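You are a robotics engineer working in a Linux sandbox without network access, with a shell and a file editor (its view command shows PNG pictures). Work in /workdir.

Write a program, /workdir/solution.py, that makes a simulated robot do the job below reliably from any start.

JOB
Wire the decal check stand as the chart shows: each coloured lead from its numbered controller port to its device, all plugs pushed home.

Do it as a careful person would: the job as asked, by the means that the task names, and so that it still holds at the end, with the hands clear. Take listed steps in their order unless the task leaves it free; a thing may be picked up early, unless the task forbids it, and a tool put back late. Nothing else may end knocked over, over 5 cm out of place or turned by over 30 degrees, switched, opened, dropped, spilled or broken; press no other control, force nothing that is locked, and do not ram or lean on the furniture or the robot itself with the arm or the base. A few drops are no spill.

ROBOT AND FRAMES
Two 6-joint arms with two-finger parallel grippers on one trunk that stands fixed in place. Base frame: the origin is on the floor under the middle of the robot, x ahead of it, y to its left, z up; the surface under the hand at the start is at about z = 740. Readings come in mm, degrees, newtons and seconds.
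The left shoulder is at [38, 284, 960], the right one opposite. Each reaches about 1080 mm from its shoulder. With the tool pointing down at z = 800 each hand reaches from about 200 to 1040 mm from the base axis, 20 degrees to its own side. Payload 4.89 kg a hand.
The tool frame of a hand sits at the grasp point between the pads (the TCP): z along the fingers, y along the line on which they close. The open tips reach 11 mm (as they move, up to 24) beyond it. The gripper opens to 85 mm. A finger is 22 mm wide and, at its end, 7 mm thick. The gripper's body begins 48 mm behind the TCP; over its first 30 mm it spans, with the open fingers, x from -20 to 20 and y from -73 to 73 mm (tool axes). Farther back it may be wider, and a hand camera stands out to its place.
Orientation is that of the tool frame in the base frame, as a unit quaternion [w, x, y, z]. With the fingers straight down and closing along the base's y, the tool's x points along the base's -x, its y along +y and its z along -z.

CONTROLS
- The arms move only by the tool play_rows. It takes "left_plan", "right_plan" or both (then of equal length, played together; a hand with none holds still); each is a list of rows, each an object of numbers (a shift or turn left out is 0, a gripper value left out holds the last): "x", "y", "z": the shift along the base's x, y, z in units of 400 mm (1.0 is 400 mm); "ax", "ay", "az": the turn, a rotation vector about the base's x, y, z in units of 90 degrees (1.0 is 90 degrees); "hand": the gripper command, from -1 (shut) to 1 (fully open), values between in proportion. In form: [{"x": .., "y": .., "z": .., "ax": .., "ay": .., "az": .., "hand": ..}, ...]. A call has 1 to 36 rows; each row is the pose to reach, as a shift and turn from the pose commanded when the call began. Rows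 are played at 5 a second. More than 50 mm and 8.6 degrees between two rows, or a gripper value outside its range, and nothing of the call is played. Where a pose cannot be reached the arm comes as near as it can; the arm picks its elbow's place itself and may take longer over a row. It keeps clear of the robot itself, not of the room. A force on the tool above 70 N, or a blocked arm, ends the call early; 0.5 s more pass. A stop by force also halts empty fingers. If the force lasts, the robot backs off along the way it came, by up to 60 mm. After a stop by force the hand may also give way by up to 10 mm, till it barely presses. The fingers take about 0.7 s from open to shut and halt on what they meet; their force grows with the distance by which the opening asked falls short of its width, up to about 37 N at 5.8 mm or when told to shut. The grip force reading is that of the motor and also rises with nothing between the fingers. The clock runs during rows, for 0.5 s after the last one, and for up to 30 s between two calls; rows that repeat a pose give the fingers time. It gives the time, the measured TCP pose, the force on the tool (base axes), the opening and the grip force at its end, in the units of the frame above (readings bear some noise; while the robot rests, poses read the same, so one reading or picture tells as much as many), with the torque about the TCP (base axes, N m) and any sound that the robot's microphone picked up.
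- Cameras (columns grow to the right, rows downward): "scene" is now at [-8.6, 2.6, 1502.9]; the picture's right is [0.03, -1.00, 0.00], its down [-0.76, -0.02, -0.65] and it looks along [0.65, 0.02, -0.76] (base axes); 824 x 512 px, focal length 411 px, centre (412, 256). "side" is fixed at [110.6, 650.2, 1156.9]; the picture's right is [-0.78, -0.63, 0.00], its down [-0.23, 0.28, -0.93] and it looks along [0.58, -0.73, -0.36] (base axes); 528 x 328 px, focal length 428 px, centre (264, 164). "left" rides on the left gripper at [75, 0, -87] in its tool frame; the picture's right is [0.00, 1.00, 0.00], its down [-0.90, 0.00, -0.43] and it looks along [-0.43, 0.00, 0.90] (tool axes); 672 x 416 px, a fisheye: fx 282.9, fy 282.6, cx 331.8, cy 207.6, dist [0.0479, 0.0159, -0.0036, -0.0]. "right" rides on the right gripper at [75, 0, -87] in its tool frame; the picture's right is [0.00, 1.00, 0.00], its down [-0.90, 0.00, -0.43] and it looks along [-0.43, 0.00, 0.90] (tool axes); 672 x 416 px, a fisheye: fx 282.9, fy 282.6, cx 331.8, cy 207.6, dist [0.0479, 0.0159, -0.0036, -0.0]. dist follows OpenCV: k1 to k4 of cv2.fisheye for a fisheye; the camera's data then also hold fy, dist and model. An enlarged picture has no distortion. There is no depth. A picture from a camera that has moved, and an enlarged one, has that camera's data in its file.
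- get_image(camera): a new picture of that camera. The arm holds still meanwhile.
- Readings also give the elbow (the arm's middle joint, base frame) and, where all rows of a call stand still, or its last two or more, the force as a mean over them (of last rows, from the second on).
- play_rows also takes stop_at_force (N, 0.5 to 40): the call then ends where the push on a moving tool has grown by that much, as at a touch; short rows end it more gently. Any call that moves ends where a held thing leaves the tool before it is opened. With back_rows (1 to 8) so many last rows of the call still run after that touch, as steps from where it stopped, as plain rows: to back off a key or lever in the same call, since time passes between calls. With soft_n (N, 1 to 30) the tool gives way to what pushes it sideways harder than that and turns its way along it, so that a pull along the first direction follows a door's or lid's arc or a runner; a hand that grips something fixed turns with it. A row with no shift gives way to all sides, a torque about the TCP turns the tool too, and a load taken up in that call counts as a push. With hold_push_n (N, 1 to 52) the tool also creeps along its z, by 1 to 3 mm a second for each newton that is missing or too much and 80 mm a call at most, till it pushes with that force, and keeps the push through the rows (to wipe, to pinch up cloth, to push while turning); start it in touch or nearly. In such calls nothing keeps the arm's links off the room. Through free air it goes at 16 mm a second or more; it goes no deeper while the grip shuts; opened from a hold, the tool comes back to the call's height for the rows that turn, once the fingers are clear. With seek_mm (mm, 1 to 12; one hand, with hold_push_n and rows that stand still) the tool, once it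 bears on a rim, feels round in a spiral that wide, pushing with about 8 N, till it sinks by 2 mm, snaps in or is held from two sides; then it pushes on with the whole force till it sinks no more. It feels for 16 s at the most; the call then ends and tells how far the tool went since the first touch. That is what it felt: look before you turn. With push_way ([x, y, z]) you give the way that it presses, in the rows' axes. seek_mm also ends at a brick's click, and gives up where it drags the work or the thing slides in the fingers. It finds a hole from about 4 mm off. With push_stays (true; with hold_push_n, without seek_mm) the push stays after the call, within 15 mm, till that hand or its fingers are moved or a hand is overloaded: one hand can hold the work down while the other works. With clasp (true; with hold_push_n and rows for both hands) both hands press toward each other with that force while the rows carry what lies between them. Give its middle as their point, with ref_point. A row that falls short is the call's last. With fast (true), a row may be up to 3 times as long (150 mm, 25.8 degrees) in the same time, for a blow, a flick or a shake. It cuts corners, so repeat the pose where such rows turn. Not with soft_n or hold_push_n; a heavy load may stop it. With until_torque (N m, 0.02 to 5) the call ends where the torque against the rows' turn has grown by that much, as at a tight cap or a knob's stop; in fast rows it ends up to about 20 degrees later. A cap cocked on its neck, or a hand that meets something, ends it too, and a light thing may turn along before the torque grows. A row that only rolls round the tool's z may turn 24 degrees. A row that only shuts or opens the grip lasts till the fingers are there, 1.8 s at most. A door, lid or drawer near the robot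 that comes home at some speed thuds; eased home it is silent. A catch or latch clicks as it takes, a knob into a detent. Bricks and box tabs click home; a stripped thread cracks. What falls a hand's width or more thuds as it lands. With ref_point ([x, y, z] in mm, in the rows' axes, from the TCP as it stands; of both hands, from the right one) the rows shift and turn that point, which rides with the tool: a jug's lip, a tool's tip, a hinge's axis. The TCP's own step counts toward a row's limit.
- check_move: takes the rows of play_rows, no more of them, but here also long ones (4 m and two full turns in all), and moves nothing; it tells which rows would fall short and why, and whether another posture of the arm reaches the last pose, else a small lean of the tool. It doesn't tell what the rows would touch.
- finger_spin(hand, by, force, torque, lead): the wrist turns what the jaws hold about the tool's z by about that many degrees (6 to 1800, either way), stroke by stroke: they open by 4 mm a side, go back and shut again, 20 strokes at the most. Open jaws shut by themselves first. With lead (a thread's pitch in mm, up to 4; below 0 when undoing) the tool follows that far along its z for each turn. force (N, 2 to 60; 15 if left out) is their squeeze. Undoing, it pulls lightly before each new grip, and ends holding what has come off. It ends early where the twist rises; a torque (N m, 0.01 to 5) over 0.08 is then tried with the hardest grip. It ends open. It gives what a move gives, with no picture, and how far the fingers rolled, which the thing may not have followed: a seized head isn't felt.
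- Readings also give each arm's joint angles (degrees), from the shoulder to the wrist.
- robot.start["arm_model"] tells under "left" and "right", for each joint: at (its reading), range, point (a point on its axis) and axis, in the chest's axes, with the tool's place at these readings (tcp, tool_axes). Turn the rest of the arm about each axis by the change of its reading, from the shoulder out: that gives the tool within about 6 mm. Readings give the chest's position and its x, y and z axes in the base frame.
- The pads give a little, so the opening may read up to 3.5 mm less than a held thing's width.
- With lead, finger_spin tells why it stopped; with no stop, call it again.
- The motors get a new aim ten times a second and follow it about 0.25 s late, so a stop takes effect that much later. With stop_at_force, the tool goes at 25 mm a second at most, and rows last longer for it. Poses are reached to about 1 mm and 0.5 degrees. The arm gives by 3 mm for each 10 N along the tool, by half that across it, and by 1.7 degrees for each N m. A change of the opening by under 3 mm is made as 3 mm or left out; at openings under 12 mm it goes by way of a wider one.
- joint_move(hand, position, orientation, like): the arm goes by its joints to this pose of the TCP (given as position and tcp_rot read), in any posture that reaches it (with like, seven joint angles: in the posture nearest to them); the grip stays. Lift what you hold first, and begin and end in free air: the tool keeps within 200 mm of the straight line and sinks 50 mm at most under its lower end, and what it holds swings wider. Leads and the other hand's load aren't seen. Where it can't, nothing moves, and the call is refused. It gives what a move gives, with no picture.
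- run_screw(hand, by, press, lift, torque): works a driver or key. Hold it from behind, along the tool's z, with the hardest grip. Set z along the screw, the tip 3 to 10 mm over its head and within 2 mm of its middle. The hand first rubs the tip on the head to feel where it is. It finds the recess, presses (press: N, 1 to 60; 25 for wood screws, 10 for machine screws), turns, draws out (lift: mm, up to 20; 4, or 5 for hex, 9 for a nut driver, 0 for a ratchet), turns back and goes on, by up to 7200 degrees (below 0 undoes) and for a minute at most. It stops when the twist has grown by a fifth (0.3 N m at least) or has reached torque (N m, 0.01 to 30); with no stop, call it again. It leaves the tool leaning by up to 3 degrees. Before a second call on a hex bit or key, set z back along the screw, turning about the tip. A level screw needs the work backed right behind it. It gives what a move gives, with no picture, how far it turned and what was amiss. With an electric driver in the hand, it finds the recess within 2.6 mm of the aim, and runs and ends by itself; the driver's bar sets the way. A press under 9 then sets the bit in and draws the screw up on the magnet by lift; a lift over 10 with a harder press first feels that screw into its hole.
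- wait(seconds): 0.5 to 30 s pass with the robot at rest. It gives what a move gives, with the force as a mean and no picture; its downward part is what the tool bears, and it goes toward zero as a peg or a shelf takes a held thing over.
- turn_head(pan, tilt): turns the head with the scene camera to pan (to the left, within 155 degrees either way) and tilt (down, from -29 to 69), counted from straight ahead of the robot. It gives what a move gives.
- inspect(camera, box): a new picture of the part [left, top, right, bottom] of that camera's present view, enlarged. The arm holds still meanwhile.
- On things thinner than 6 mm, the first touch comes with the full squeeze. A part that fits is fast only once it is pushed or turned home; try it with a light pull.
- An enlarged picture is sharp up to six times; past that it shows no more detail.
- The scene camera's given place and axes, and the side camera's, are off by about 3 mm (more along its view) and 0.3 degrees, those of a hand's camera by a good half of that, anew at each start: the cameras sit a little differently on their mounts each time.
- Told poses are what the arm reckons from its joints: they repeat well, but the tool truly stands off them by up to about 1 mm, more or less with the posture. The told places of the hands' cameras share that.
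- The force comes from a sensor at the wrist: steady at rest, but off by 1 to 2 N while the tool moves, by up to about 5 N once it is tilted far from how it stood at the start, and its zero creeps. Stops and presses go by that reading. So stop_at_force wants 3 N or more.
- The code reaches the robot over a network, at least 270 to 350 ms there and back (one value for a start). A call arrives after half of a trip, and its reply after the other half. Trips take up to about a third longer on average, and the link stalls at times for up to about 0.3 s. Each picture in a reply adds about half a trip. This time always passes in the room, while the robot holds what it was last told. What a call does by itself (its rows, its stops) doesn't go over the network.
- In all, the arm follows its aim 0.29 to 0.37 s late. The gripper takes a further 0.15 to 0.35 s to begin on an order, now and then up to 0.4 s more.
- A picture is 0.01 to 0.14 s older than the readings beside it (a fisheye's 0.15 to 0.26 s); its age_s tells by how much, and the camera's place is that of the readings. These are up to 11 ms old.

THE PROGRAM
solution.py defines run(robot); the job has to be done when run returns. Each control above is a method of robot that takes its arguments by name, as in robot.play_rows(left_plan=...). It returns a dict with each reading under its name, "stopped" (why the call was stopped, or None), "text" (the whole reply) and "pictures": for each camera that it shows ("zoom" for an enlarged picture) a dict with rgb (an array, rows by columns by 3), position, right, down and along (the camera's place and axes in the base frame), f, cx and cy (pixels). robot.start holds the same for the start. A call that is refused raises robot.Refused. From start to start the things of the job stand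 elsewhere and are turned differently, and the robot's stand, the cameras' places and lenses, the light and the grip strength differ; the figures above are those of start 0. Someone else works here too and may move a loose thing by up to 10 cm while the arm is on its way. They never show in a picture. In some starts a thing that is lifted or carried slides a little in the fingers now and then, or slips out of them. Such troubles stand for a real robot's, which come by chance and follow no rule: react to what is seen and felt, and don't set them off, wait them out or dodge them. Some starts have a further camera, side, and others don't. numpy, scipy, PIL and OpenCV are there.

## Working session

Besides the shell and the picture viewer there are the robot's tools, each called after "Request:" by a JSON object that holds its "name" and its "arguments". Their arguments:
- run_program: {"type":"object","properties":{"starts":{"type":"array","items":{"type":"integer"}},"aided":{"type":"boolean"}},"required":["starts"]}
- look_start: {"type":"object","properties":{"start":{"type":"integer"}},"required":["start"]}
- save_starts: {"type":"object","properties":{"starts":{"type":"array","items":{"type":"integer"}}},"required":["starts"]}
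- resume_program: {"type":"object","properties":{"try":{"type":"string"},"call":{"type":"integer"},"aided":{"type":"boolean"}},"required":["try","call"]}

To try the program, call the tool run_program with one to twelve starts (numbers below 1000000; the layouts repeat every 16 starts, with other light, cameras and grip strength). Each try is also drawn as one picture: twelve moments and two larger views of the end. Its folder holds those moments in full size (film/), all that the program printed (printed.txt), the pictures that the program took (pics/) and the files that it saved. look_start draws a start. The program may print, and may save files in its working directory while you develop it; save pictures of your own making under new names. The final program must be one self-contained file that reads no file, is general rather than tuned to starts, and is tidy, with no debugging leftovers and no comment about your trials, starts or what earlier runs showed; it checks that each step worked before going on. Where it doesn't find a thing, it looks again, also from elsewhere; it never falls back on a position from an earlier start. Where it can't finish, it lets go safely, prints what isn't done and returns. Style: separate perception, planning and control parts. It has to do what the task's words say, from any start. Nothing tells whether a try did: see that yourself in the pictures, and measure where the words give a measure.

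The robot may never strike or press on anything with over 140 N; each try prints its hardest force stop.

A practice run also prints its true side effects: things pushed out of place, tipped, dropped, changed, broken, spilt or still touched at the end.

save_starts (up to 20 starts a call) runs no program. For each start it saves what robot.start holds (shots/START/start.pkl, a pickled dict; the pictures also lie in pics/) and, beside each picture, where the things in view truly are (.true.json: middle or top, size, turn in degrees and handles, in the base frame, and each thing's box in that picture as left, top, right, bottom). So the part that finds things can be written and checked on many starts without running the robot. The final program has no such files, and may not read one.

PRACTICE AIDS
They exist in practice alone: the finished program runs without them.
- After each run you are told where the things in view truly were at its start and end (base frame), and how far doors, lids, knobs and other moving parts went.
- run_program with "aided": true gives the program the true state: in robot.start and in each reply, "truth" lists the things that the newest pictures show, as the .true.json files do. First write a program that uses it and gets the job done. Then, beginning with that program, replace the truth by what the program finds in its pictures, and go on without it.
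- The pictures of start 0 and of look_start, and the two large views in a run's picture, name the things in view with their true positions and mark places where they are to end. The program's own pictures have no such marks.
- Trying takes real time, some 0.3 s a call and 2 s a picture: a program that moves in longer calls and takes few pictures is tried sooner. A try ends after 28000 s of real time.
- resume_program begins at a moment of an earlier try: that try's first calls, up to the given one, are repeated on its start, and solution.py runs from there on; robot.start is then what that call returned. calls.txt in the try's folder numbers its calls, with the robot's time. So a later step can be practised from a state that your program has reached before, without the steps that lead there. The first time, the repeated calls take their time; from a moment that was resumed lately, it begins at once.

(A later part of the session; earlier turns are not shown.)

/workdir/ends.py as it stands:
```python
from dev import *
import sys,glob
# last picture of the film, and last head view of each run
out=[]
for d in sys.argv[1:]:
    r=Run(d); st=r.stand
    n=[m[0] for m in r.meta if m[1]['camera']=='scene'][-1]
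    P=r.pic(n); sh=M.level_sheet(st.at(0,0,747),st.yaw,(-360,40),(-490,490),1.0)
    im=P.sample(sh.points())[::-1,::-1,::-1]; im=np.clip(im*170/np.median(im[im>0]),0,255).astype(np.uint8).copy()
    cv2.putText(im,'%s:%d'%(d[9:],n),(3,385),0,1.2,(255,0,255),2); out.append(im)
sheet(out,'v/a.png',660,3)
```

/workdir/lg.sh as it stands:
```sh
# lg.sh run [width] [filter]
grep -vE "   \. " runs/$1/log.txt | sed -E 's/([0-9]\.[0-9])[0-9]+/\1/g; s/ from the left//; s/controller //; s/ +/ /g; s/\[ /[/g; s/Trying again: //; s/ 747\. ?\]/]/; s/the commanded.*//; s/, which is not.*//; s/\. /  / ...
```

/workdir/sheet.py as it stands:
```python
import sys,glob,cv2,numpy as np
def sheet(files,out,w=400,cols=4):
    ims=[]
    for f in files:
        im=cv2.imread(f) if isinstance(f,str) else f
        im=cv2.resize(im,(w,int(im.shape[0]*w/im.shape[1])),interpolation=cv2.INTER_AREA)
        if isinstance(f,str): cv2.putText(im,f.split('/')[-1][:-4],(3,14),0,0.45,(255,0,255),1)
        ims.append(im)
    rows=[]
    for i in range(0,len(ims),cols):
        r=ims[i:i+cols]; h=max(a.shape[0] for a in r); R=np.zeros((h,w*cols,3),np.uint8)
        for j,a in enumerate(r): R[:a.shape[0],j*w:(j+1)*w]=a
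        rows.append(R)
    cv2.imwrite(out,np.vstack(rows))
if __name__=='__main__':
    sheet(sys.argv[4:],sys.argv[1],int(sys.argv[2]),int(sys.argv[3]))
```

Request:
{"name": "run_program", "arguments": {"starts": [205,212,213,221,224,229,236,244,245,253]}}

```text
start 205: the program ran to its end; ended at 874 s after 296 calls; force stops 0; side effects: none; picture: runs/020_start205/film.png
truly, at the start (base frame, mm): yellow lead middle [620.0, -68.0, 743.0]; yellow plug middle [748.0, -104.0, 747.0], turned -117.0 degrees; yellow plug middle [725.0, -149.0, 747.0], turned -117.0 degrees; white lead middle [558.0, 89.0, 743.0]; white plug middle [677.0, 143.0, 747.0], turned -76.0 degrees; white plug middle [689.0, 95.0, 747.0], turned -76.0 degrees; blue lead middle [548.0, -73.0, 743.0]; blue plug middle [677.0, -47.0, 747.0], turned -90.0 degrees; blue plug middle [676.0, -97.0, 747.0], turned -87.0 degrees; orange lead middle [631.0, -540.0, 743.0]; orange plug middle [732.0, -456.0, 747.0], turned -62.0 degrees; orange plug middle [756.0, -501.0, 747.0], turned -62.0 degrees; green lead middle [649.0, -275.0, 743.0]; green plug middle [765.0, -209.0, 747.0], turned -71.0 degrees; green plug middle [781.0, -256.0, 747.0], turned -71.0 degrees; red lead middle [606.0, -366.0, 743.0]
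truly, at the end (base frame, mm): yellow lead middle [739.0, 75.0, 760.0]; yellow plug middle [821.0, -70.0, 770.0], turned -90.0 degrees; yellow plug middle [821.0, 215.0, 770.0], turned -90.0 degrees; white lead middle [711.0, -13.0, 752.0]; white plug middle [819.0, 119.0, 770.0], turned -89.0 degrees; white plug middle [819.0, -150.0, 770.0], turned -91.0 degrees; blue lead middle [695.0, -33.0, 753.0]; blue plug middle [819.0, 25.0, 770.0], turned -90.0 degrees; blue plug middle [819.0, -110.0, 770.0], turned -90.0 degrees; orange lead middle [697.0, -277.0, 754.0]; orange plug middle [819.0, -190.0, 770.0], turned -90.0 degrees; orange plug middle [819.0, -365.0, 770.0], turned -90.0 degrees; green lead middle [704.0, -345.0, 754.0]; green plug middle [821.0, -230.0, 770.0], turned -90.0 degrees; green plug middle [821.0, -460.0, 770.0], turned -90.0 degrees; red lead middle [715.0, -411.0, 753.0]
Trying again: the fingers stopped at 0.3 mm, which is not what they were to take.
All leads are plugged in.

start 212: the program ran to its end; ended at 911 s after 301 calls; force stops 0; side effects: none; picture: runs/020_start212/film.png
truly, at the start (base frame, mm): yellow lead middle [670.0, 65.0, 744.0]; yellow plug middle [806.0, 86.0, 747.0], turned -92.0 degrees; yellow plug middle [796.0, 35.0, 747.0], turned -90.0 degrees; white lead middle [694.0, 361.0, 743.0]; white plug middle [823.0, 338.0, 747.0], turned -111.0 degrees; white plug middle [805.0, 291.0, 747.0], turned -111.0 degrees; blue lead middle [633.0, 82.0, 745.0]; blue plug middle [710.0, 176.0, 747.0], turned -60.0 degrees; blue plug middle [762.0, 137.0, 747.0], turned -64.0 degrees; orange lead middle [699.0, -390.0, 743.0]; orange plug middle [809.0, -319.0, 747.0], turned -68.0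 degrees; orange plug middle [828.0, -366.0, 747.0], turned -68.0 degrees; green lead middle [697.0, -133.0, 743.0]; green plug middle [812.0, -66.0, 747.0], turned -70.0 degrees; green plug middle [829.0, -113.0, 747.0], turned -70.0 degrees; red lead middle [692.0, -258.0, 743.0]
truly, at the end (base frame, mm): yellow lead middle [766.0, 226.0, 756.0]; yellow plug middle [872.0, 365.0, 770.0], turned -90.0 degrees; yellow plug middle [871.0, 80.0, 770.0], turned -90.0 degrees; white lead middle [761.0, 133.0, 755.0]; white plug middle [869.0, 270.0, 770.0], turned -90.0 degrees; white plug middle [869.0, 0.0, 770.0], turned -90.0 degrees; blue lead middle [746.0, 120.0, 751.0]; blue plug middle [869.0, 175.0, 770.0], turned -90.0 degrees; blue plug middle [869.0, 40.0, 770.0], turned -91.0 degrees; orange lead middle [747.0, -128.0, 755.0]; orange plug middle [869.0, -40.0, 770.0], turned -89.0 degrees; orange plug middle [869.0, -215.0, 770.0], turned -90.0 degrees; green lead middle [754.0, -195.0, 754.0]; green plug middle [871.0, -80.0, 770.0], turned -90.0 degrees; green plug middle [871.0, -310.0, 770.0], turned -90.0 degrees; red lead middle [765.0, -262.0, 753.0]
All leads are plugged in.

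start 213: the program ran to its end; ended at 856 s after 282 calls; force stops 0; side effects: none; picture: runs/020_start213/film.png
truly, at the start (base frame, mm): yellow lead middle [635.0, -47.0, 744.0]; yellow plug middle [747.0, 8.0, 747.0], turned -83.0 degrees; yellow plug middle [775.0, -37.0, 747.0], turned -76.0 degrees; white lead middle [573.0, 148.0, 742.0]; white plug middle [699.0, 184.0, 747.0], turned -85.0 degrees; white plug middle [704.0, 134.0, 747.0], turned -85.0 degrees; blue lead middle [688.0, 221.0, 746.0]; blue plug middle [811.0, 176.0, 747.0], turned -127.0 degrees; blue plug middle [781.0, 136.0, 747.0], turned -127.0 degrees; orange lead middle [709.0, -371.0, 743.0]; orange plug middle [836.0, -403.0, 747.0], turned -115.0 degrees; orange plug middle [815.0, -448.0, 747.0], turned -115.0 degrees; green lead middle [653.0, -97.0, 744.0]; green plug middle [785.0, -128.0, 747.0], turned -115.0 degrees; green plug middle [759.0, -172.0, 747.0], turned -106.0 degrees; red lead middle [636.0, -268.0, 743.0]
truly, at the end (base frame, mm): yellow lead middle [766.0, 175.0, 756.0]; yellow plug middle [871.0, 315.0, 770.0], turned -90.0 degrees; yellow plug middle [871.0, 30.0, 770.0], turned -90.0 degrees; white lead middle [761.0, 81.0, 758.0]; white plug middle [869.0, 220.0, 771.0], turned -90.0 degrees; white plug middle [869.0, -50.0, 770.0], turned -91.0 degrees; blue lead middle [745.0, 62.0, 753.0]; blue plug middle [869.0, 125.0, 770.0], turned -90.0 degrees; blue plug middle [869.0, -10.0, 770.0], turned -90.0 degrees; orange lead middle [753.0, -200.0, 755.0]; orange plug middle [869.0, -90.0, 770.0], turned -89.0 degrees; orange plug middle [869.0, -265.0, 770.0], turned -90.0 degrees; green lead middle [754.0, -237.0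, 755.0]; green plug middle [871.0, -130.0, 770.0], turned -90.0 degrees; green plug middle [871.0, -360.0, 770.0], turned -90.0 degrees; red lead middle [765.0, -312.0, 754.0]
All leads are plugged in.

start 221: the program ran to its end; ended at 1010 s after 341 calls; force stops 0; side effects: none; picture: runs/020_start221/film.png
truly, at the start (base frame, mm): yellow lead middle [620.0, -68.0, 743.0]; yellow plug middle [748.0, -104.0, 747.0], turned -117.0 degrees; yellow plug middle [725.0, -149.0, 747.0], turned -117.0 degrees; white lead middle [558.0, 89.0, 743.0]; white plug middle [677.0, 143.0, 747.0], turned -76.0 degrees; white plug middle [689.0, 95.0, 747.0], turned -76.0 degrees; blue lead middle [548.0, -73.0, 743.0]; blue plug middle [677.0, -47.0, 747.0], turned -90.0 degrees; blue plug middle [676.0, -97.0, 747.0], turned -87.0 degrees; orange lead middle [631.0, -540.0, 743.0]; orange plug middle [732.0, -456.0, 747.0], turned -62.0 degrees; orange plug middle [756.0, -501.0, 747.0], turned -62.0 degrees; green lead middle [649.0, -275.0, 743.0]; green plug middle [765.0, -209.0, 747.0], turned -71.0 degrees; green plug middle [781.0, -256.0, 747.0], turned -71.0 degrees; red lead middle [606.0, -366.0, 743.0]
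truly, at the end (base frame, mm): yellow lead middle [760.0, 32.0, 767.0]; yellow plug middle [821.0, 214.0, 770.0], turned -88.0 degrees; yellow plug middle [821.0, -70.0, 771.0], turned -91.0 degrees; white lead middle [739.0, 4.0, 758.0]; white plug middle [819.0, 120.0, 770.0], turned -90.0 degrees; white plug middle [819.0, -149.0, 770.0], turned -92.0 degrees; blue lead middle [767.0, 10.0, 770.0]; blue plug middle [819.0, 25.0, 769.0], turned -90.0 degrees; blue plug middle [818.0, -108.0, 769.0], turned -95.0 degrees; orange lead middle [697.0, -277.0, 755.0]; orange plug middle [819.0, -190.0, 771.0], turned -89.0 degrees; orange plug middle [819.0, -365.0, 770.0], turned -90.0 degrees; green lead middle [704.0, -345.0, 754.0]; green plug middle [821.0, -230.0, 770.0], turned -90.0 degrees; green plug middle [821.0, -460.0, 770.0], turned -90.0 degrees; red lead middle [715.0, -412.0, 754.0]
All leads are plugged in.

start 224: the program ran to its end; ended at 1027 s after 356 calls; force stops 0; side effects: none; picture: runs/020_start224/film.png
truly, at the start (base frame, mm): yellow lead middle [592.0, 38.0, 747.0]; yellow plug middle [706.0, 6.0, 748.0], turned 84.0 degrees; yellow plug middle [718.0, -19.0, 747.0], turned 62.0 degrees; white lead middle [573.0, 343.0, 743.0]; white plug middle [699.0, 309.0, 747.0], turned -116.0 degrees; white plug middle [677.0, 264.0, 747.0], turned -116.0 degrees; blue lead middle [554.0, 45.0, 743.0]; blue plug middle [672.0, 107.0, 747.0], turned -70.0 degrees; blue plug middle [679.0, 65.0, 747.0], turned -72.0 degrees; orange lead middle [546.0, -325.0, 744.0]; orange plug middle [672.0, -339.0, 747.0], turned -105.0 degrees; orange plug middle [665.0, -388.0, 747.0], turned -107.0 degrees; green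 lead middle [584.0, -217.0, 743.0]; green plug middle [700.0, -150.0, 747.0], turned -70.0 degrees; green plug middle [716.0, -197.0, 747.0], turned -71.0 degrees; red lead middle [499.0, -252.0, 744.0]
truly, at the end (base frame, mm): yellow lead middle [665.0, 172.0, 754.0]; yellow plug middle [772.0, 315.0, 770.0], turned -90.0 degrees; yellow plug middle [771.0, 30.0, 770.0], turned -91.0 degrees; white lead middle [660.0, 85.0, 758.0]; white plug middle [769.0, 220.0, 771.0], turned -90.0 degrees; white plug middle [768.0, -50.0, 771.0], turned -91.0 degrees; blue lead middle [644.0, 56.0, 753.0]; blue plug middle [769.0, 125.0, 770.0], turned -90.0 degrees; blue plug middle [769.0, -10.0, 770.0], turned -90.0 degrees; orange lead middle [647.0, -177.0, 754.0]; orange plug middle [769.0, -90.0, 770.0], turned -90.0 degrees; orange plug middle [769.0, -265.0, 770.0], turned -90.0 degrees; green lead middle [681.0, -250.0, 758.0]; green plug middle [771.0, -360.0, 770.0], turned -90.0 degrees; green plug middle [771.0, -130.0, 770.0], turned -90.0 degrees; red lead middle [665.0, -314.0, 753.0]
All leads are plugged in.

start 229: the program ran to its end; ended at 890 s after 300 calls; force stops 0; side effects: none; picture: runs/020_start229/film.png
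truly, at the start (base frame, mm): yellow lead middle [635.0, -47.0, 744.0]; yellow plug middle [747.0, 8.0, 747.0], turned -83.0 degrees; yellow plug middle [775.0, -37.0, 747.0], turned -76.0 degrees; white lead middle [573.0, 148.0, 742.0]; white plug middle [699.0, 184.0, 747.0], turned -85.0 degrees; white plug middle [704.0, 134.0, 747.0], turned -85.0 degrees; blue lead middle [688.0, 221.0, 746.0]; blue plug middle [811.0, 176.0, 747.0], turned -127.0 degrees; blue plug middle [781.0, 136.0, 747.0], turned -127.0 degrees; orange lead middle [709.0, -371.0, 743.0]; orange plug middle [836.0, -403.0, 747.0], turned -115.0 degrees; orange plug middle [815.0, -448.0, 747.0], turned -115.0 degrees; green lead middle [653.0, -97.0, 744.0]; green plug middle [785.0, -128.0, 747.0], turned -115.0 degrees; green plug middle [759.0, -172.0, 747.0], turned -106.0 degrees; red lead middle [636.0, -268.0, 743.0]
truly, at the end (base frame, mm): yellow lead middle [767.0, 176.0, 755.0]; yellow plug middle [871.0, 315.0, 770.0], turned -90.0 degrees; yellow plug middle [871.0, 30.0, 770.0], turned -90.0 degrees; white lead middle [761.0, 83.0, 757.0]; white plug middle [869.0, 220.0, 770.0], turned -90.0 degrees; white plug middle [869.0, -50.0, 770.0], turned -91.0 degrees; blue lead middle [745.0, 51.0, 753.0]; blue plug middle [869.0, 125.0, 770.0], turned -90.0 degrees; blue plug middle [869.0, -10.0, 770.0], turned -90.0 degrees; orange lead middle [753.0, -200.0, 755.0]; orange plug middle [869.0, -90.0, 770.0], turned -89.0 degrees; orange plug middle [869.0, -265.0, 770.0], turned -90.0 degrees; green lead middle [754.0, -237.0, 755.0]; green plug middle [871.0, -130.0, 770.0], turned -90.0 degrees; green plug middle [871.0, -360.0, 770.0], turned -90.0 degrees; red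 lead middle [765.0, -312.0, 753.0]
All leads are plugged in.

start 236: the program ran to its end; ended at 887 s after 303 calls; force stops 0; side effects: none; picture: runs/020_start236/film.png
truly, at the start (base frame, mm): yellow lead middle [562.0, 140.0, 744.0]; yellow plug middle [698.0, 122.0, 747.0], turned -101.0 degrees; yellow plug middle [678.0, 89.0, 747.0], turned -100.0 degrees; white lead middle [554.0, 349.0, 743.0]; white plug middle [677.0, 395.0, 747.0], turned -81.0 degrees; white plug middle [685.0, 346.0, 747.0], turned -81.0 degrees; blue lead middle [542.0, 170.0, 744.0]; blue plug middle [637.0, 243.0, 747.0], turned -71.0 degrees; blue plug middle [674.0, 216.0, 747.0], turned -64.0 degrees; orange lead middle [458.0, -221.0, 740.0]; orange plug middle [587.0, -215.0, 747.0], turned -99.0 degrees; orange plug middle [584.0, -263.0, 747.0], turned -98.0 degrees; green lead middle [586.0, -37.0, 743.0]; green plug middle [719.0, -45.0, 747.0], turned -104.0 degrees; green plug middle [707.0, -94.0, 747.0], turned -104.0 degrees; red lead middle [601.0, -222.0, 743.0]
truly, at the end (base frame, mm): yellow lead middle [666.0, 274.0, 754.0]; yellow plug middle [771.0, 415.0, 770.0], turned -90.0 degrees; yellow plug middle [771.0, 130.0, 770.0], turned -90.0 degrees; white lead middle [669.0, 167.0, 769.0]; white plug middle [769.0, 320.0, 770.0], turned -90.0 degrees; white plug middle [769.0, 50.0, 770.0], turned -91.0 degrees; blue lead middle [644.0, 163.0, 752.0]; blue plug middle [769.0, 225.0, 770.0], turned -90.0 degrees; blue plug middle [769.0, 90.0, 770.0], turned -92.0 degrees; orange lead middle [647.0, -76.0, 754.0]; orange plug middle [769.0, 10.0, 770.0], turned -90.0 degrees; orange plug middle [769.0, -165.0,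 770.0], turned -90.0 degrees; green lead middle [654.0, -146.0, 754.0]; green plug middle [771.0, -30.0, 770.0], turned -90.0 degrees; green plug middle [771.0, -260.0, 770.0], turned -90.0 degrees; red lead middle [665.0, -212.0, 753.0]
All leads are plugged in.

start 244: the program ran to its end; ended at 892 s after 295 calls; force stops 0; side effects: none; picture: runs/020_start244/film.png
truly, at the start (base frame, mm): yellow lead middle [670.0, 65.0, 744.0]; yellow plug middle [806.0, 86.0, 747.0], turned -92.0 degrees; yellow plug middle [796.0, 35.0, 747.0], turned -90.0 degrees; white lead middle [694.0, 361.0, 743.0]; white plug middle [823.0, 338.0, 747.0], turned -111.0 degrees; white plug middle [805.0, 291.0, 747.0], turned -111.0 degrees; blue lead middle [633.0, 82.0, 745.0]; blue plug middle [710.0, 176.0, 747.0], turned -60.0 degrees; blue plug middle [762.0, 137.0, 747.0], turned -64.0 degrees; orange lead middle [699.0, -390.0, 743.0]; orange plug middle [809.0, -319.0, 747.0], turned -68.0 degrees; orange plug middle [828.0, -366.0, 747.0], turned -68.0 degrees; green lead middle [697.0, -133.0, 743.0]; green plug middle [812.0, -66.0, 747.0], turned -70.0 degrees; green plug middle [829.0, -113.0, 747.0], turned -70.0 degrees; red lead middle [692.0, -258.0, 743.0]
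truly, at the end (base frame, mm): yellow lead middle [765.0, 225.0, 756.0]; yellow plug middle [871.0, 365.0, 770.0], turned -90.0 degrees; yellow plug middle [871.0, 80.0, 770.0], turned -90.0 degrees; white lead middle [760.0, 134.0, 755.0]; white plug middle [869.0, 269.0, 770.0], turned -89.0 degrees; white plug middle [869.0, 1.0, 770.0], turned -92.0 degrees; blue lead middle [745.0, 115.0, 751.0]; blue plug middle [868.0, 175.0, 769.0], turned -90.0 degrees; blue plug middle [869.0, 40.0, 770.0], turned -90.0 degrees; orange lead middle [747.0, -127.0, 754.0]; orange plug middle [869.0, -40.0, 770.0], turned -90.0 degrees; orange plug middle [869.0, -215.0, 770.0], turned -90.0 degrees; green lead middle [754.0, -195.0, 754.0]; green plug middle [871.0, -80.0, 770.0], turned -89.0 degrees; green plug middle [871.0, -310.0, 770.0], turned -90.0 degrees; red lead middle [765.0, -262.0, 753.0]
All leads are plugged in.

start 245: the program ran to its end; ended at 904 s after 292 calls; force stops 0; side effects: none; picture: runs/020_start245/film.png
truly, at the start (base frame, mm): yellow lead middle [635.0, -47.0, 744.0]; yellow plug middle [747.0, 8.0, 747.0], turned -83.0 degrees; yellow plug middle [775.0, -37.0, 747.0], turned -76.0 degrees; white lead middle [573.0, 148.0, 742.0]; white plug middle [699.0, 184.0, 747.0], turned -85.0 degrees; white plug middle [704.0, 134.0, 747.0], turned -85.0 degrees; blue lead middle [688.0, 221.0, 746.0]; blue plug middle [811.0, 176.0, 747.0], turned -127.0 degrees; blue plug middle [781.0, 136.0, 747.0], turned -127.0 degrees; orange lead middle [709.0, -371.0, 743.0]; orange plug middle [836.0, -403.0, 747.0], turned -115.0 degrees; orange plug middle [815.0, -448.0, 747.0], turned -115.0 degrees; green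 lead middle [653.0, -97.0, 744.0]; green plug middle [785.0, -128.0, 747.0], turned -115.0 degrees; green plug middle [759.0, -172.0, 747.0], turned -106.0 degrees; red lead middle [636.0, -268.0, 743.0]
truly, at the end (base frame, mm): yellow lead middle [764.0, 171.0, 756.0]; yellow plug middle [872.0, 315.0, 770.0], turned -90.0 degrees; yellow plug middle [871.0, 30.0, 770.0], turned -90.0 degrees; white lead middle [761.0, 81.0, 758.0]; white plug middle [869.0, 220.0, 770.0], turned -90.0 degrees; white plug middle [869.0, -50.0, 770.0], turned -91.0 degrees; blue lead middle [745.0, 55.0, 753.0]; blue plug middle [869.0, 125.0, 770.0], turned -91.0 degrees; blue plug middle [869.0, -10.0, 770.0], turned -90.0 degrees; orange lead middle [752.0, -197.0, 755.0]; orange plug middle [869.0, -91.0, 770.0], turned -89.0 degrees; orange plug middle [869.0, -265.0, 770.0], turned -90.0 degrees; green lead middle [754.0, -236.0, 755.0]; green plug middle [871.0, -130.0, 770.0], turned -90.0 degrees; green plug middle [871.0, -360.0, 770.0], turned -91.0 degrees; red lead middle [765.0, -312.0, 754.0]
All leads are plugged in.

start 253: the program ran to its end; ended at 1225 s after 425 calls; force stops 0; side effects: none; picture: runs/020_start253/film.png
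truly, at the start (base frame, mm): yellow lead middle [620.0, -68.0, 743.0]; yellow plug middle [748.0, -104.0, 747.0], turned -117.0 degrees; yellow plug middle [725.0, -149.0, 747.0], turned -117.0 degrees; white lead middle [558.0, 89.0, 743.0]; white plug middle [677.0, 143.0, 747.0], turned -76.0 degrees; white plug middle [689.0, 95.0, 747.0], turned -76.0 degrees; blue lead middle [548.0, -73.0, 743.0]; blue plug middle [677.0, -47.0, 747.0], turned -90.0 degrees; blue plug middle [676.0, -97.0, 747.0], turned -87.0 degrees; orange lead middle [631.0, -540.0, 743.0]; orange plug middle [732.0, -456.0, 747.0], turned -62.0 degrees; orange plug middle [756.0, -501.0, 747.0], turned -62.0 degrees; green lead middle [649.0, -275.0, 743.0]; green plug middle [765.0, -209.0, 747.0], turned -71.0 degrees; green plug middle [781.0, -256.0, 747.0], turned -71.0 degrees; red lead middle [606.0, -366.0, 743.0]
truly, at the end (base frame, mm): yellow lead middle [743.0, 71.0, 766.0]; yellow plug middle [821.0, -70.0, 770.0], turned -90.0 degrees; yellow plug middle [821.0, 215.0, 770.0], turned -89.0 degrees; white lead middle [741.0, 13.0, 763.0]; white plug middle [819.0, 120.0, 770.0], turned -90.0 degrees; white plug middle [819.0, -150.0, 770.0], turned 90.0 degrees; blue lead middle [735.0, 15.0, 775.0]; blue plug middle [819.0, 25.0, 770.0], turned -90.0 degrees; blue plug middle [817.0, -108.0, 769.0], turned -96.0 degrees; orange lead middle [697.0, -277.0, 754.0]; orange plug middle [819.0, -190.0, 770.0], turned -90.0 degrees; orange plug middle [819.0, -365.0, 770.0], turned -90.0 degrees; green lead middle [704.0, -345.0, 754.0]; green plug middle [821.0, -230.0, 770.0], turned -90.0 degrees; green plug middle [821.0, -460.0, 770.0], turned -90.0 degrees; red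 lead middle [715.0, -412.0, 753.0]
Trying again: the fingers stopped at 0.0 mm, which is not what they were to take.
Trying again: the fingers stopped at 0.0 mm, which is not what they were to take.
Trying again: the fingers stopped at 0.7 mm, which is not what they were to take.
All leads are plugged in.
```

```bash
cd /workdir; for r in 020_start221 020_start253; do bash lg.sh $r 150 | sed -E 's/h [0-9.]+ -?[0-9.]+\|//g; s/\|close [^|]*//; s/\|width[^|]*//'; done; python3 ends.py runs/020_start205 runs/020_start221 runs/020_start253; cat hv.py
```

```text
 stand [834.7 -170.3 769.3] -0.2|
rbwygo 15 orange device 4 [753.3 -496.5] 27 0.7 REST [-8.4 -96 0 ] -8.3|17 close 0 0.8|grasp True 0.0|
rbwygo 26 orange device 4 [744.1 -587.6] 12 0.7 REST [-0.1 -16 0 ] -5.4|28 close 0 0.8|grasp True 0.0|
rbwygo 37 orange port 4 [731.2 -452.5] 27 0.8 REST [-24.4 -103.9 0 ] -5.5|39 close 0 0.8|grasp True 0.0|
rbwygo 48 green port 5 [763.4 -208.3] 18 0.4 REST [-15.9 16.1 0 ] -4.6|50 close 0 0.7|grasp True 0.0|
rbwygo 59 green device 5 [779.4 -254.9] 18 0.5 REST [-47.9 16.2 0 ] -4.7|61 close 0 0.7|grasp True 0.0|
rbwygo 70 red port 6 [727 -313.7] 12 0.7|72 close 0 0.8|grasp True 0.0|push True 1.3 -4|
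rbwygo 84 red device 6 [750.8 -370.8] -15 0.7|86 close 0 0.9|grasp True 0.0|push True 2.4 -4|
bwygo 98 yellow port 1 [723.7 -146.9] -27 0.7 REST [-64.2 -39.8 0 ] -8.4|100 close 0 0.8|grasp True 0.0|
bwygo 109 yellow device 1 [747.8 -103.5] -27 0.7 REST [-64.2 -39.8 0 ] -6.8|111 close 0 0.8|grasp True 0.0|
bwygo 120 blue port 2 [678 -95.7] 0 0.7|122 close 0 0.8|grasp True 0.0|push True 0.5 -4|
bwygo 134 blue device 3 [710.3 -2.9] 0 0.7|136 close -3 0.8|grasp True 0.0|push True -0.6 -9|
wygo 148 white port 3 [693.8 94.7] 12 0.5|150 close 0 0.7|grasp True 0.0|push True 0.5 -4|
wygo 162 white device 2 [687.6 140.9] 51 0.3|164 close 3 0.7|grasp True 0.0|push True -0.3 -6|
ygo 176 yellow port 1 [687.2 -162.7] -81 0.7|DRAW 0 [640.7 -158.2 765.5] [-57.5 -371.1 0 ] 4.5|slid [0 0 0.] 13.7|
ygo 187 yellow port 1 [585.7 -508.3] -111 0.7|DRAW 0 [586.3 -506.7 765.5] [-43.1 -42.5 0 ] 2.4|slid [0 0 0.] 13.7|
ygo 196 yellow port 1 [549.8 -529.1] -117 0.7|DRAW 28 [596.9 -401.5 764.8] [-53.5 -107.7 0 ] 2.4|slid [-37.6 -76.1 -13.5] 3.6|
ygo 206 yellow device 1 [738.6 -175.9] -6 0.7|208 close 3 0.8|grasp True 0.0|push True -1.3 -9|
ygo 220 yellow port 1 [676.3 -208.5] -111 0.7|222 close 0 0.8|grasp True 0.0|push True 0.5 -3|
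go 234 green device 5 [759.6 -235.2] -42 0.3|236 close 15 0.6|grasp False 6.5|SHIFT 9 -62 [-48.6 50.4 0 ] 0.6 1.3|slid [0 0 0.] 3.2|
go 244 green device 5 [742.3 -232.] -18 0.5|246 close 0 0.7|grasp True 0.0|push True 2.3 -4|
go 258 green port 5 [742.6 -176.3] 54 0.4|260 close 0 0.7|grasp True 0.0|push True 1.6 -5|
o 272 orange port 4 [703.2 -551.2] 18 0.7|274 close 3 0.9|grasp True 0.0|push True 0.3 -6|
o 286 orange device 4 [716.3 -539.9] -63 0.7|288 close 0 0.8|grasp True 0.0|push True 1.2 -4|check red device 6 0.8 -1

 stand [834.8 -170.4 769.1] 0.1|
rgobwy 15 orange device 4 [756.4 -502.1] 27 0.7 REST [-7.8 -104 0 ] -8.3|17 close 3 0.8|grasp True 0.0|
rgobwy 26 orange port 4 [731.8 -458.1] 27 0.7 REST [-15.8 -112 0 ] -5.3|28 close 3 0.8|grasp True 0.0|
rgobwy 37 green port 5 [762.7 -209.] 18 0.5 REST [-8 16 0.] -4.5|39 close 0 0.6|grasp True 0.0|
rgobwy 48 green device 5 [778.9 -256.5] 18 0.5 REST [-40 15.9 0 ] -4.6|50 close 0 0.6|grasp True 0.0|
rgobwy 59 red port 6 [726.9 -316.3] 12 0.7|61 close 0 0.8|grasp True 0.0|push True 0.9 -4|
rgobwy 73 red device 6 [759 -379.5] -21 0.7|75 close 3 0.8|grasp True 0.0|push True -0.3 -4|
gobwy 87 green device 5 [740.8 -241.3] 18 0.4|89 close 6 0.6|grasp True 0.0|push True 0.4 -8|
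gobwy 101 green port 5 [748.4 -200.] 48 0.4|103 close 0 0.6|grasp True 0.0|push True 1.3 -8|
obwy 115 orange port 4 [718.3 -572.3] 18 0.7|117 close 3 0.9|grasp True 0.0|push True 1.2 -6|
obwy 129 orange device 4 [722.9 -546.2] -60 0.7|131 close 0 0.9|grasp True 0.1|push True 0.3 -4|
bwy 143 yellow port 1 [721.4 -147.6] -27 0.7 REST [-47.9 -40.1 0 ] -8.0|145 close 0 0.8|grasp True 0.0|
bwy 154 yellow port 1 [673.4 -189.1] -33 0.7 REST [-16 -0 0.] -6.9|156 close -3 0.8|grasp True 0.0|
bwy 165 yellow device 1 [744.5 -103.1] -27 0.7 REST [-63.9 -40.1 0 ] -6.8|167 close 0 0.9|grasp True 0.0|
bwy 176 blue port 2 [675.6 -96.6] 0 0.7|178 close 0 0.7|grasp True 0.0|push True 1.8 -5|
bwy 190 blue device 3 [703.5 2.4] 0 0.7|192 close 3 0.8|grasp True 0.0|push True -0.1 -7|
wy 204 white port 3 [688.4 96.4] 12 0.5|206 close 3 0.6|grasp True 0.0|push True 1.2 -5|
wy 218 white device 2 [680.6 142.8] 57 0.3|220 close 3 0.7|grasp True 0.0|push True 0.1 -6|
y 232 yellow port 1 [657.3 -188.6] -75 0.7|DRAW 43 [652 4.9 764.8] [-111.9 264.2 0 ] 2.3|slid [-101.1 235.5 -5.2] 3.5|
y 242 yellow port 1 [656.8 -166.6] -96 0.7|DRAW 43 [648.1 29.5 764.8] [-108.1 239.6 0 ] 2.4|slid [-100.1 223.5 -2.7] 3.5|
y 252 yellow port 1 [695.7 -154.6] -90 0.8|DRAW 43 [649.3 42.5 764.8] [-89.3 226.6 0 ] 3.1|slid [-81.2 205.7 -5.5] 3.1|
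y 262 yellow device 1 [673.7 -134.6] -90 0.5|264 close 0 0.8|grasp False 7.6|SHIFT 0 -27 [-16.1 19.2 0 ] 0.9 1.4|269 PRINT the fingers stopp
y 273 yellow device 1 [676.7 -142.5] -84 0.5|275 close -3 0.8|grasp False 7.2|SHIFT 0 -29 [-17 18.3 0 ] 0.9 1.6|slid [0 0 0.] 8.4|
y 285 yellow device 1 [657.6 -125.6] -84 0.7|287 close -3 0.8|grasp True 0.0|push True 1.1 -3|
y 299 yellow port 1 [742.9 -96.4] -108 0.7|301 close 18 0.5|grasp False 3.0|SHIFT 0 -2 [-22.5 26.8 0 ] 3.0 3.6|slid [0 0 0.] 14.0|
y 309 yellow port 1 [716.6 -74.8] -123 0.7|311 close 15 0.8|grasp True 0.6|push True 3.7 -3|check red device 6 0.8 -0
w 368 white port 3 [809.1 -158.6] -48 0.4|370 close 6 0.4|grasp False 6.5|SHIFT 7 -54 [-72.1 20.7 0 ] 2.9 3.7|373 PRINT the fingers stopped 
w 377 white port 3 [803.4 -159.7] -57 0.4|379 close 3 0.4|grasp False 6.5|SHIFT 9 -62 [-69.5 -8.5 0 ] 3.2 4.6|slid [0 0 0.] 2.8|
w 387 white port 3 [691.6 -178.5] -105 0.4|389 close 3 0.7|grasp True 0.0|push True -0.0 -7|check red device 6 0.8 0.

from dev import *
import sys,re
# head views of a run, rectified, only those that differ:  hv.py run [n ...]
out=[]
for a in sys.argv[1:]:
    d,_,ns=a.partition(':'); r=Run(d); st=r.stand; last=None
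    steps={}
    for l in open(r.d+'/log.txt'):
        w=l.split()
        if len(w)>3 and w[2]=='STEP': cur=int(w[0]); steps[cur]=w[3][0]+' rest'*('REST' in l)
        elif len(w)>3 and w[2] in('SHIFT','PRINT') and steps: steps[cur]+=' '+w[2].lower()
    ns=[int(n) for n in ns.split(',')] if ns else [m[0] for m in r.meta if m[1]['camera']=='scene' and m[0]>13]
    for n in ns:
        P=r.pic(n); sh=M.level_sheet(st.at(0,0,747),st.yaw,(-360,40),(-490,490),1.0)
        im=P.sample(sh.points())[::-1,::-1,::-1]; im=np.clip(im*170/np.median(im[im>0]),0,255).astype(np.uint8).copy()
        b=cv2.blur(im,(5,5)).astype(int)
        if last is not None and (np.abs(b-last).max(2)>30).sum()<150: continue
        last=b; cv2.putText(im,'%s:%d %s'%(d[9:],n,steps.get(n,'')),(3,385),0,1.2,(255,0,255),2); out.append(im)
sheet(out,'v/a.png',*((490,4) if len(out)>12 else (660,3) if len(out)>4 else (980,2)))
```

```bash
cd /workdir; python3 hv.py runs/020_start253:13,143,176,190,204,218,232,242,262 && echo ok
```

```text
ok
```

View /workdir/v/a.png

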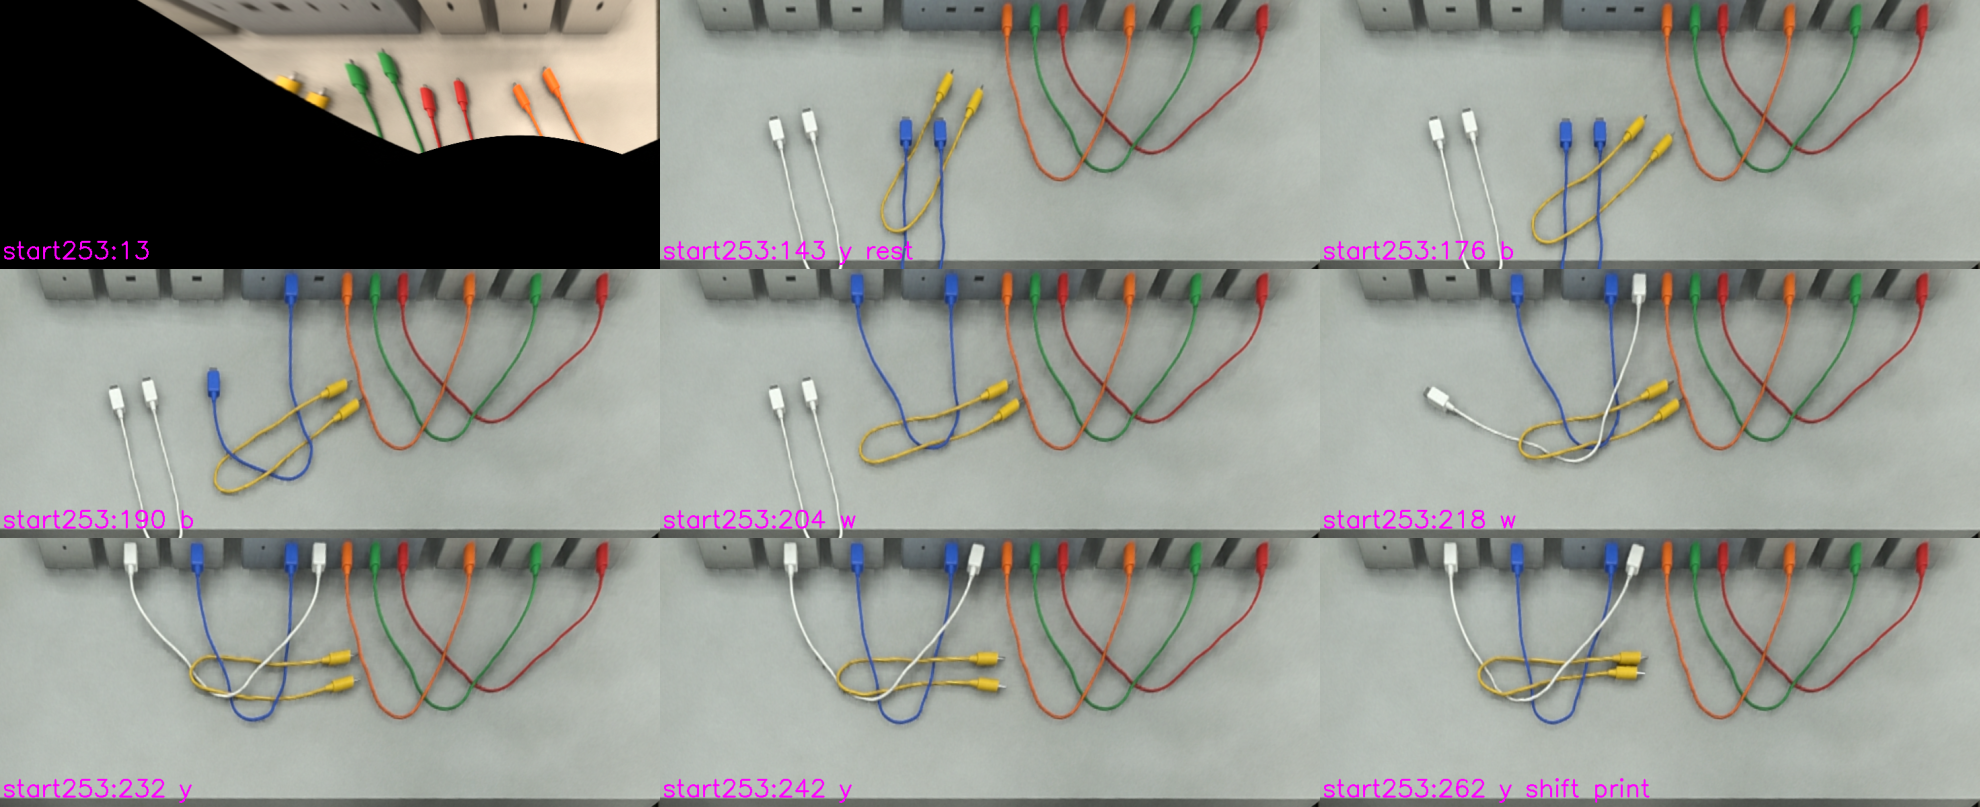

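```bash
cd /workdir; bash lg.sh 020_start205 110 | sed -E 's/h [0-9.]+ -?[0-9.]+\|//g; s/\|close [^|]*//; s/\|[0-9]* close.*(DRAW|SHIFT)/|\1/; s/\|[0-9]* close.*//' | tr '\n' ';'; python3 hv.py runs/020_start221:148,176,187,196,206,220,234 && echo ok; cat t13.py | head -30
```

```text
 stand [835.1 -170.7 769.6] -0.0|;rgobwy 15 orange device 4 [756.8 -500.2] 27 0.8 REST [-0.1 -104 0 ] -8.3;rgobwy 26 orange port 4 [732.6 -456.6] 27 0.7 REST [-8.1 -120 0 ] -5.3;rgobwy 37 green port 5 [764 -209.5] 18 0.5 REST [-8 16 0.] -4.7;rgobwy 48 green device 5 [780 -256.7] 18 0.5 REST [-48 16 0.] -4.7;rgobwy 59 red port 6 [727.9 -316.2] 12 0.7;rgobwy 73 red device 6 [751.9 -373.2] -15 0.7;gobwy 87 green device 5 [734.4 -242.2] 18 0.5;gobwy 101 green port 5 [747.1 -202.7] 48 0.4;obwy 115 orange port 4 [726.8 -576.4] 18 0.7;obwy 129 orange device 4 [725.9 -541.7] -57 0.7;bwy 143 yellow port 1 [723 -148.2] -27 0.8 REST [-56 -40 0.] -8.2;bwy 154 yellow device 1 [746 -104.2] -27 0.7 REST [-64 -40 0.] -6.8;bwy 165 blue port 2 [677.1 -97.6] 0 0.7;bwy 179 blue device 3 [712.1 5.2] 6 0.7;wy 193 white port 3 [690.3 94.3] 12 0.5;wy 207 white device 2 [681.8 141.1] 60 0.3;y 221 yellow port 1 [693.1 -151.6] -87 0.7|DRAW 43 [662.5 48.3 764.8] [-119.1 221.2 0 ] 1.8|width 0.3|225 PRIN;y 229 yellow port 1 [692.1 -151.7] -87 0.7|DRAW 43 [665.3 46.8 764.8] [-101.9 222.6 0 ] 2.7|width 3.2|slid [0 ;y 239 yellow device 1 [600.5 87.4] -75 0.8;y 253 yellow port 1 [675.2 66.9] -63 0.7;;ok
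from t12 import *
import time
want={}
for a in sys.argv[2:]:
    d,ns=a.split(':'); want[d]=[int(n) for n in ns.split(',')]
out=[]
for d in want:
    dd=[x for x in sorted(os.listdir('runs')) if x.endswith('start'+d)][-1]
    for r,n,port,rest in states(dd):
        if n not in want[d]: continue
        P,V=view(r,n); ends=V.loose_ends()[port.colour]; t=time.time()
        s=M.plan_draw(V,ends,0)
        if s is None: print(d,n,None); continue
        p=s.grasp.pose.position
        print(d,n,round(time.time()-t,1),s.grasp.cord_index,round(s.grasp.cost,1),round(s.cost,1),end=' | ')
        out.append(draw(r,n,P,[p,[p,p+s.way]],port.colour[0]))
pickle.dump(out,open('/tmp/t13_%s.pkl'%sys.argv[1],'wb'))
```

View /workdir/v/a.png

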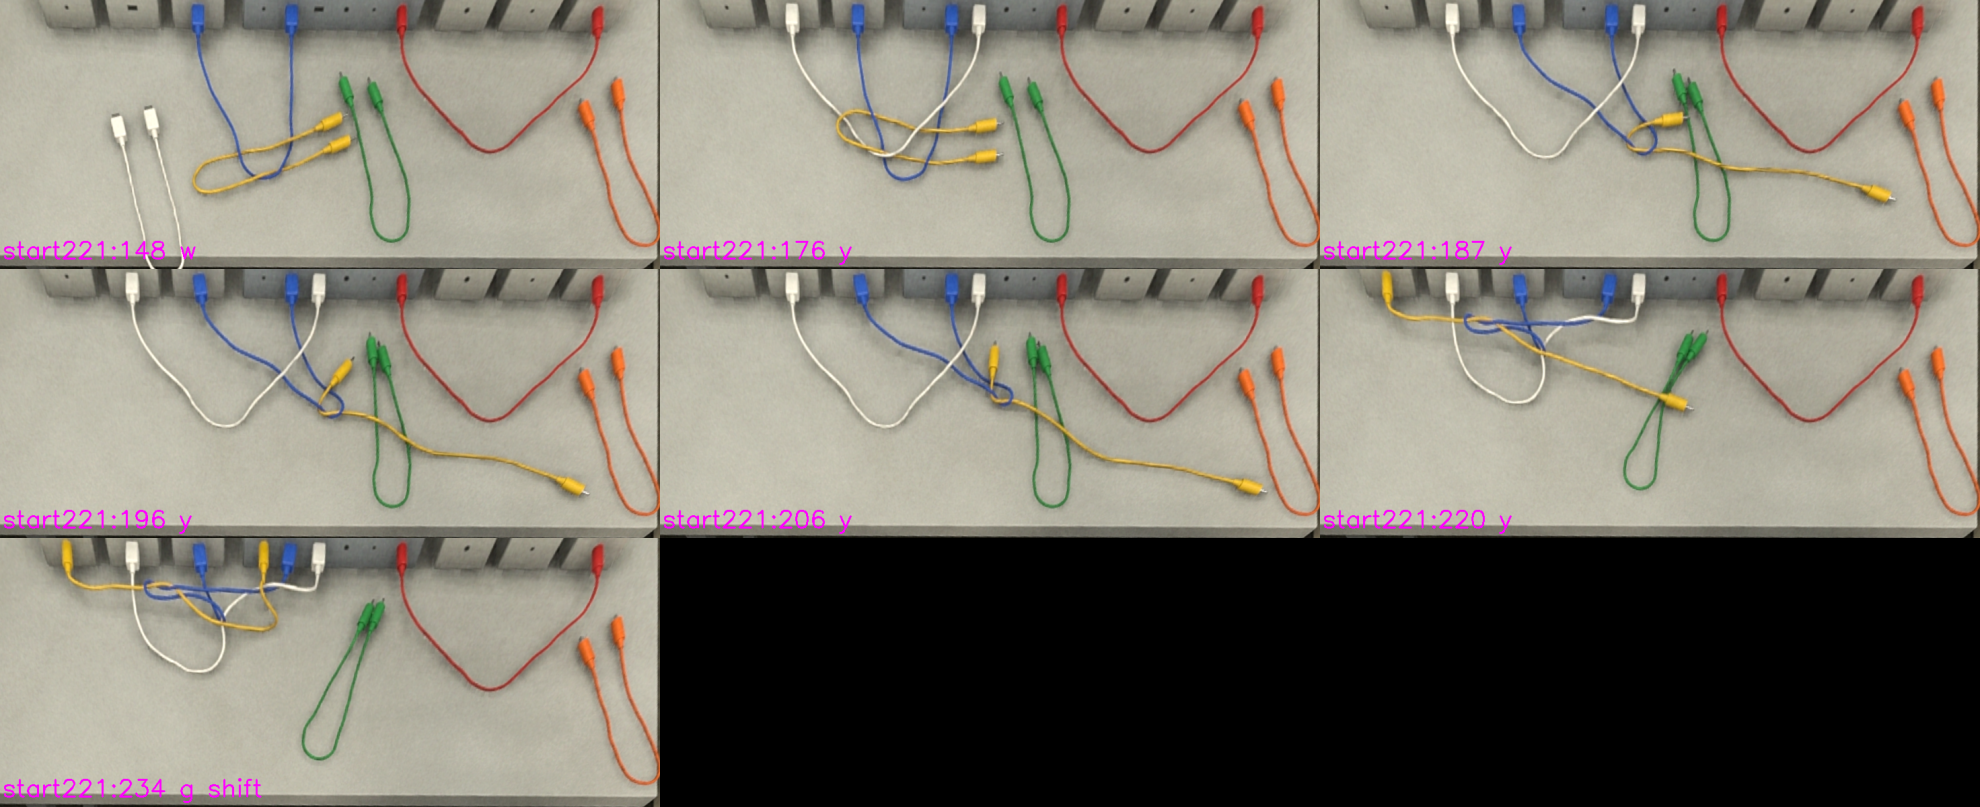

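```bash
cd /workdir; cat t12.py | head -60; cat dev.py | head -50
```

```text
# states of all runs: replay the log for which ports are done, cache the views
from dev import *
import sys,re,os
M.log=lambda *a:None
def states(d):
    r=Run(d); st=r.stand; st.room=340; lines=[l.split() for l in open(r.d+'/log.txt')]
    cur=None
    for w in lines:
        if len(w)<4: continue
        name=lambda: [p for p in st.ports if p.colour==w[3] and ' '.join(w[4:]).startswith(p.name)][0]
        if w[2]=='STEP':
            cur=name(); n=int(w[0])
            if r.meta[r.at[n]][1]['camera']=='scene': yield r,n,cur,'REST' in w
        elif w[2]=='push' and (w[3]=='True' or float(w[4])>-1.2): cur.done=True
        elif w[2]=='check': name().done=float(w[-2])>0.2
def view(r,n):
    st=r.stand; P=r.pic(n); sh=M.level_sheet(st.at(0,0,M.LYING_Z),st.yaw,(-st.room-20,10),(-560,560),1.0)
    return P,M.TableView(P,sh,st)
def draw(r,n,P,marks=(),text=''):
    st=r.stand; sh=M.level_sheet(st.at(0,0,747),st.yaw,(-360,40),(-490,490),1.0)
    im=P.sample(sh.points())[::-1,::-1,::-1]; im=np.clip(im*170/np.median(im[im>0]),0,255).astype(np.uint8).copy()
    uv=lambda p:(int(490-st.side(p)),int(40+st.gap(p)))
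    for m in marks:
        m=np.array(m)
        if m.ndim==1: cv2.circle(im,uv(m),9,(255,0,255),2)
        else: cv2.polylines(im,[np.array([uv(p) for p in m])],False,(0,0,0),2); cv2.circle(im,uv(m[-1]),6,(0,0,0),-1)
    cv2.putText(im,'%s:%d %s'%(r.d[14:],n,text),(3,385),0,1.2,(255,0,255),2); return im
if __name__=='__main__':
    a=[];b=[];cnt=[0,0]
    for d in sorted(x for x in os.listdir('runs') if x[:3]==sys.argv[1]):
        seen=set()
        for r,n,port,rest in states(d):
            st=r.stand; k=len(st.free(port.colour))
            if rest or (port.colour,k) in seen: continue
            seen.add((port.colour,k)); fin=[c for c in M.COLOURS if not st.free(c)]
            if not fin: continue
            P,V=view(r,n); plugs=[p for p in V.plugs(port.colour,port.kind) if all(np.linalg.norm(V.sheet.behind(st.home(q).place,V.eye)-p.place)>20 for q in st.ports if q.done)][:k]
            cnt[k-1]+=1; marks=[]
            for p in plugs:
                cord=V.cord(p)
                if k==2:
                    pts=np.vstack([p.tip,p.place,p.place-15*p.axes[0],cord])
                    near=np.max([V.sheet.read(cv2.blur(V.likeness[c],(13,13)),pts) for c in fin],axis=0)
                    marks+=list(pts[near>0.16])
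                else:
                    marks+=[cord[min(max(int(s/4),0),len(cord)-1)] for s,c in V.crossings(p,cord) if c in fin]
            if marks: (a if k==2 else b).append(draw(r,n,P,marks,port.colour[0]))
    print(cnt,len(a),len(b)); pickle.dump((a,b),open('/tmp/t12_%s.pkl'%sys.argv[1],'wb'))
import glob,json,cv2,numpy as np,types,sys
def build(parts=None):
    src=''.join(open(f).read() for f in sorted(glob.glob('/workdir/src/*.py')))
    return src
def module():
    import os; t='/workdir/_m.%d'%os.getpid(); open(t,'w').write(build()); os.replace(t,'/workdir/_m.py')
    sys.dont_write_bytecode=True
    import importlib,_m; return _m
M=module()
def pic(path):
    path=path[:-4] if path.endswith('.png') else path
    d=json.load(open(path+'.json')); d['rgb']=cv2.imread(path+'.png')[...,::-1].copy(); return M.Picture(d)
from sheet import sheet
np.set_printoptions(precision=2,suppress=True,linewidth=200)
def pics(d):
    return [pic(p) for p in sorted(glob.glob(d+'/pics/*.png')) if not p.split('/')[-1].startswith('000')]
import pickle
class Run:
    def __init__(s,d):
        s.d=d if d.startswith('runs') else 'runs/'+d
        s.meta=pickle.load(open(s.d+'/pics.pkl','rb'))
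        s.files=[p for p in sorted(glob.glob(s.d+'/pics/*.png')) if not p.split('/')[-1].startswith('000')]
        s.at={m[0]:i for i,m in enumerate(s.meta)}
        d=pickle.load(open(s.d+'/stand.pkl','rb'))
        ports=[M.Port(n,[k for k in M.KINDS if k.name==kn][0],pl,sb,c) for n,kn,pl,sb,c in d['ports']]
        s.stand=M.Stand(d['middle'],d['yaw'],ports[:6],ports[6:])
    def file(s,n): return s.files[s.at[n]]
    def frame(s,n):
        m=s.meta[s.at[n]]; p,q=m[2][m[1]['camera']]; return np.array(p),M.Rotation.from_quat(np.roll(q,-1))
    def truth(s,n): return s.meta[s.at[n]][4]
    def pic(s,n):
        m=s.meta[s.at[n]]; P=pic(s.file(n)); c=m[1]['camera']; e=m[3][c]
        return P.moved(e if c=='scene' else s.frame(n)[1].apply(e))
    def crop(s,n,box=None):
        im=cv2.imread(s.file(n)); m=s.meta[s.at[n]][1]
        if box: im=im[box[1]:box[3],box[0]:box[2]]
        elif m['camera']!='scene' and 'box' not in m: im=im[60:340,192:472]
        im=cv2.resize(im,None,fx=2,fy=2) if im.shape[1]<400 else im.copy()
        cv2.putText(im,'%s:%d'%(s.d[9:],n),(3,22),0,0.8,(255,0,255),2); return im
```

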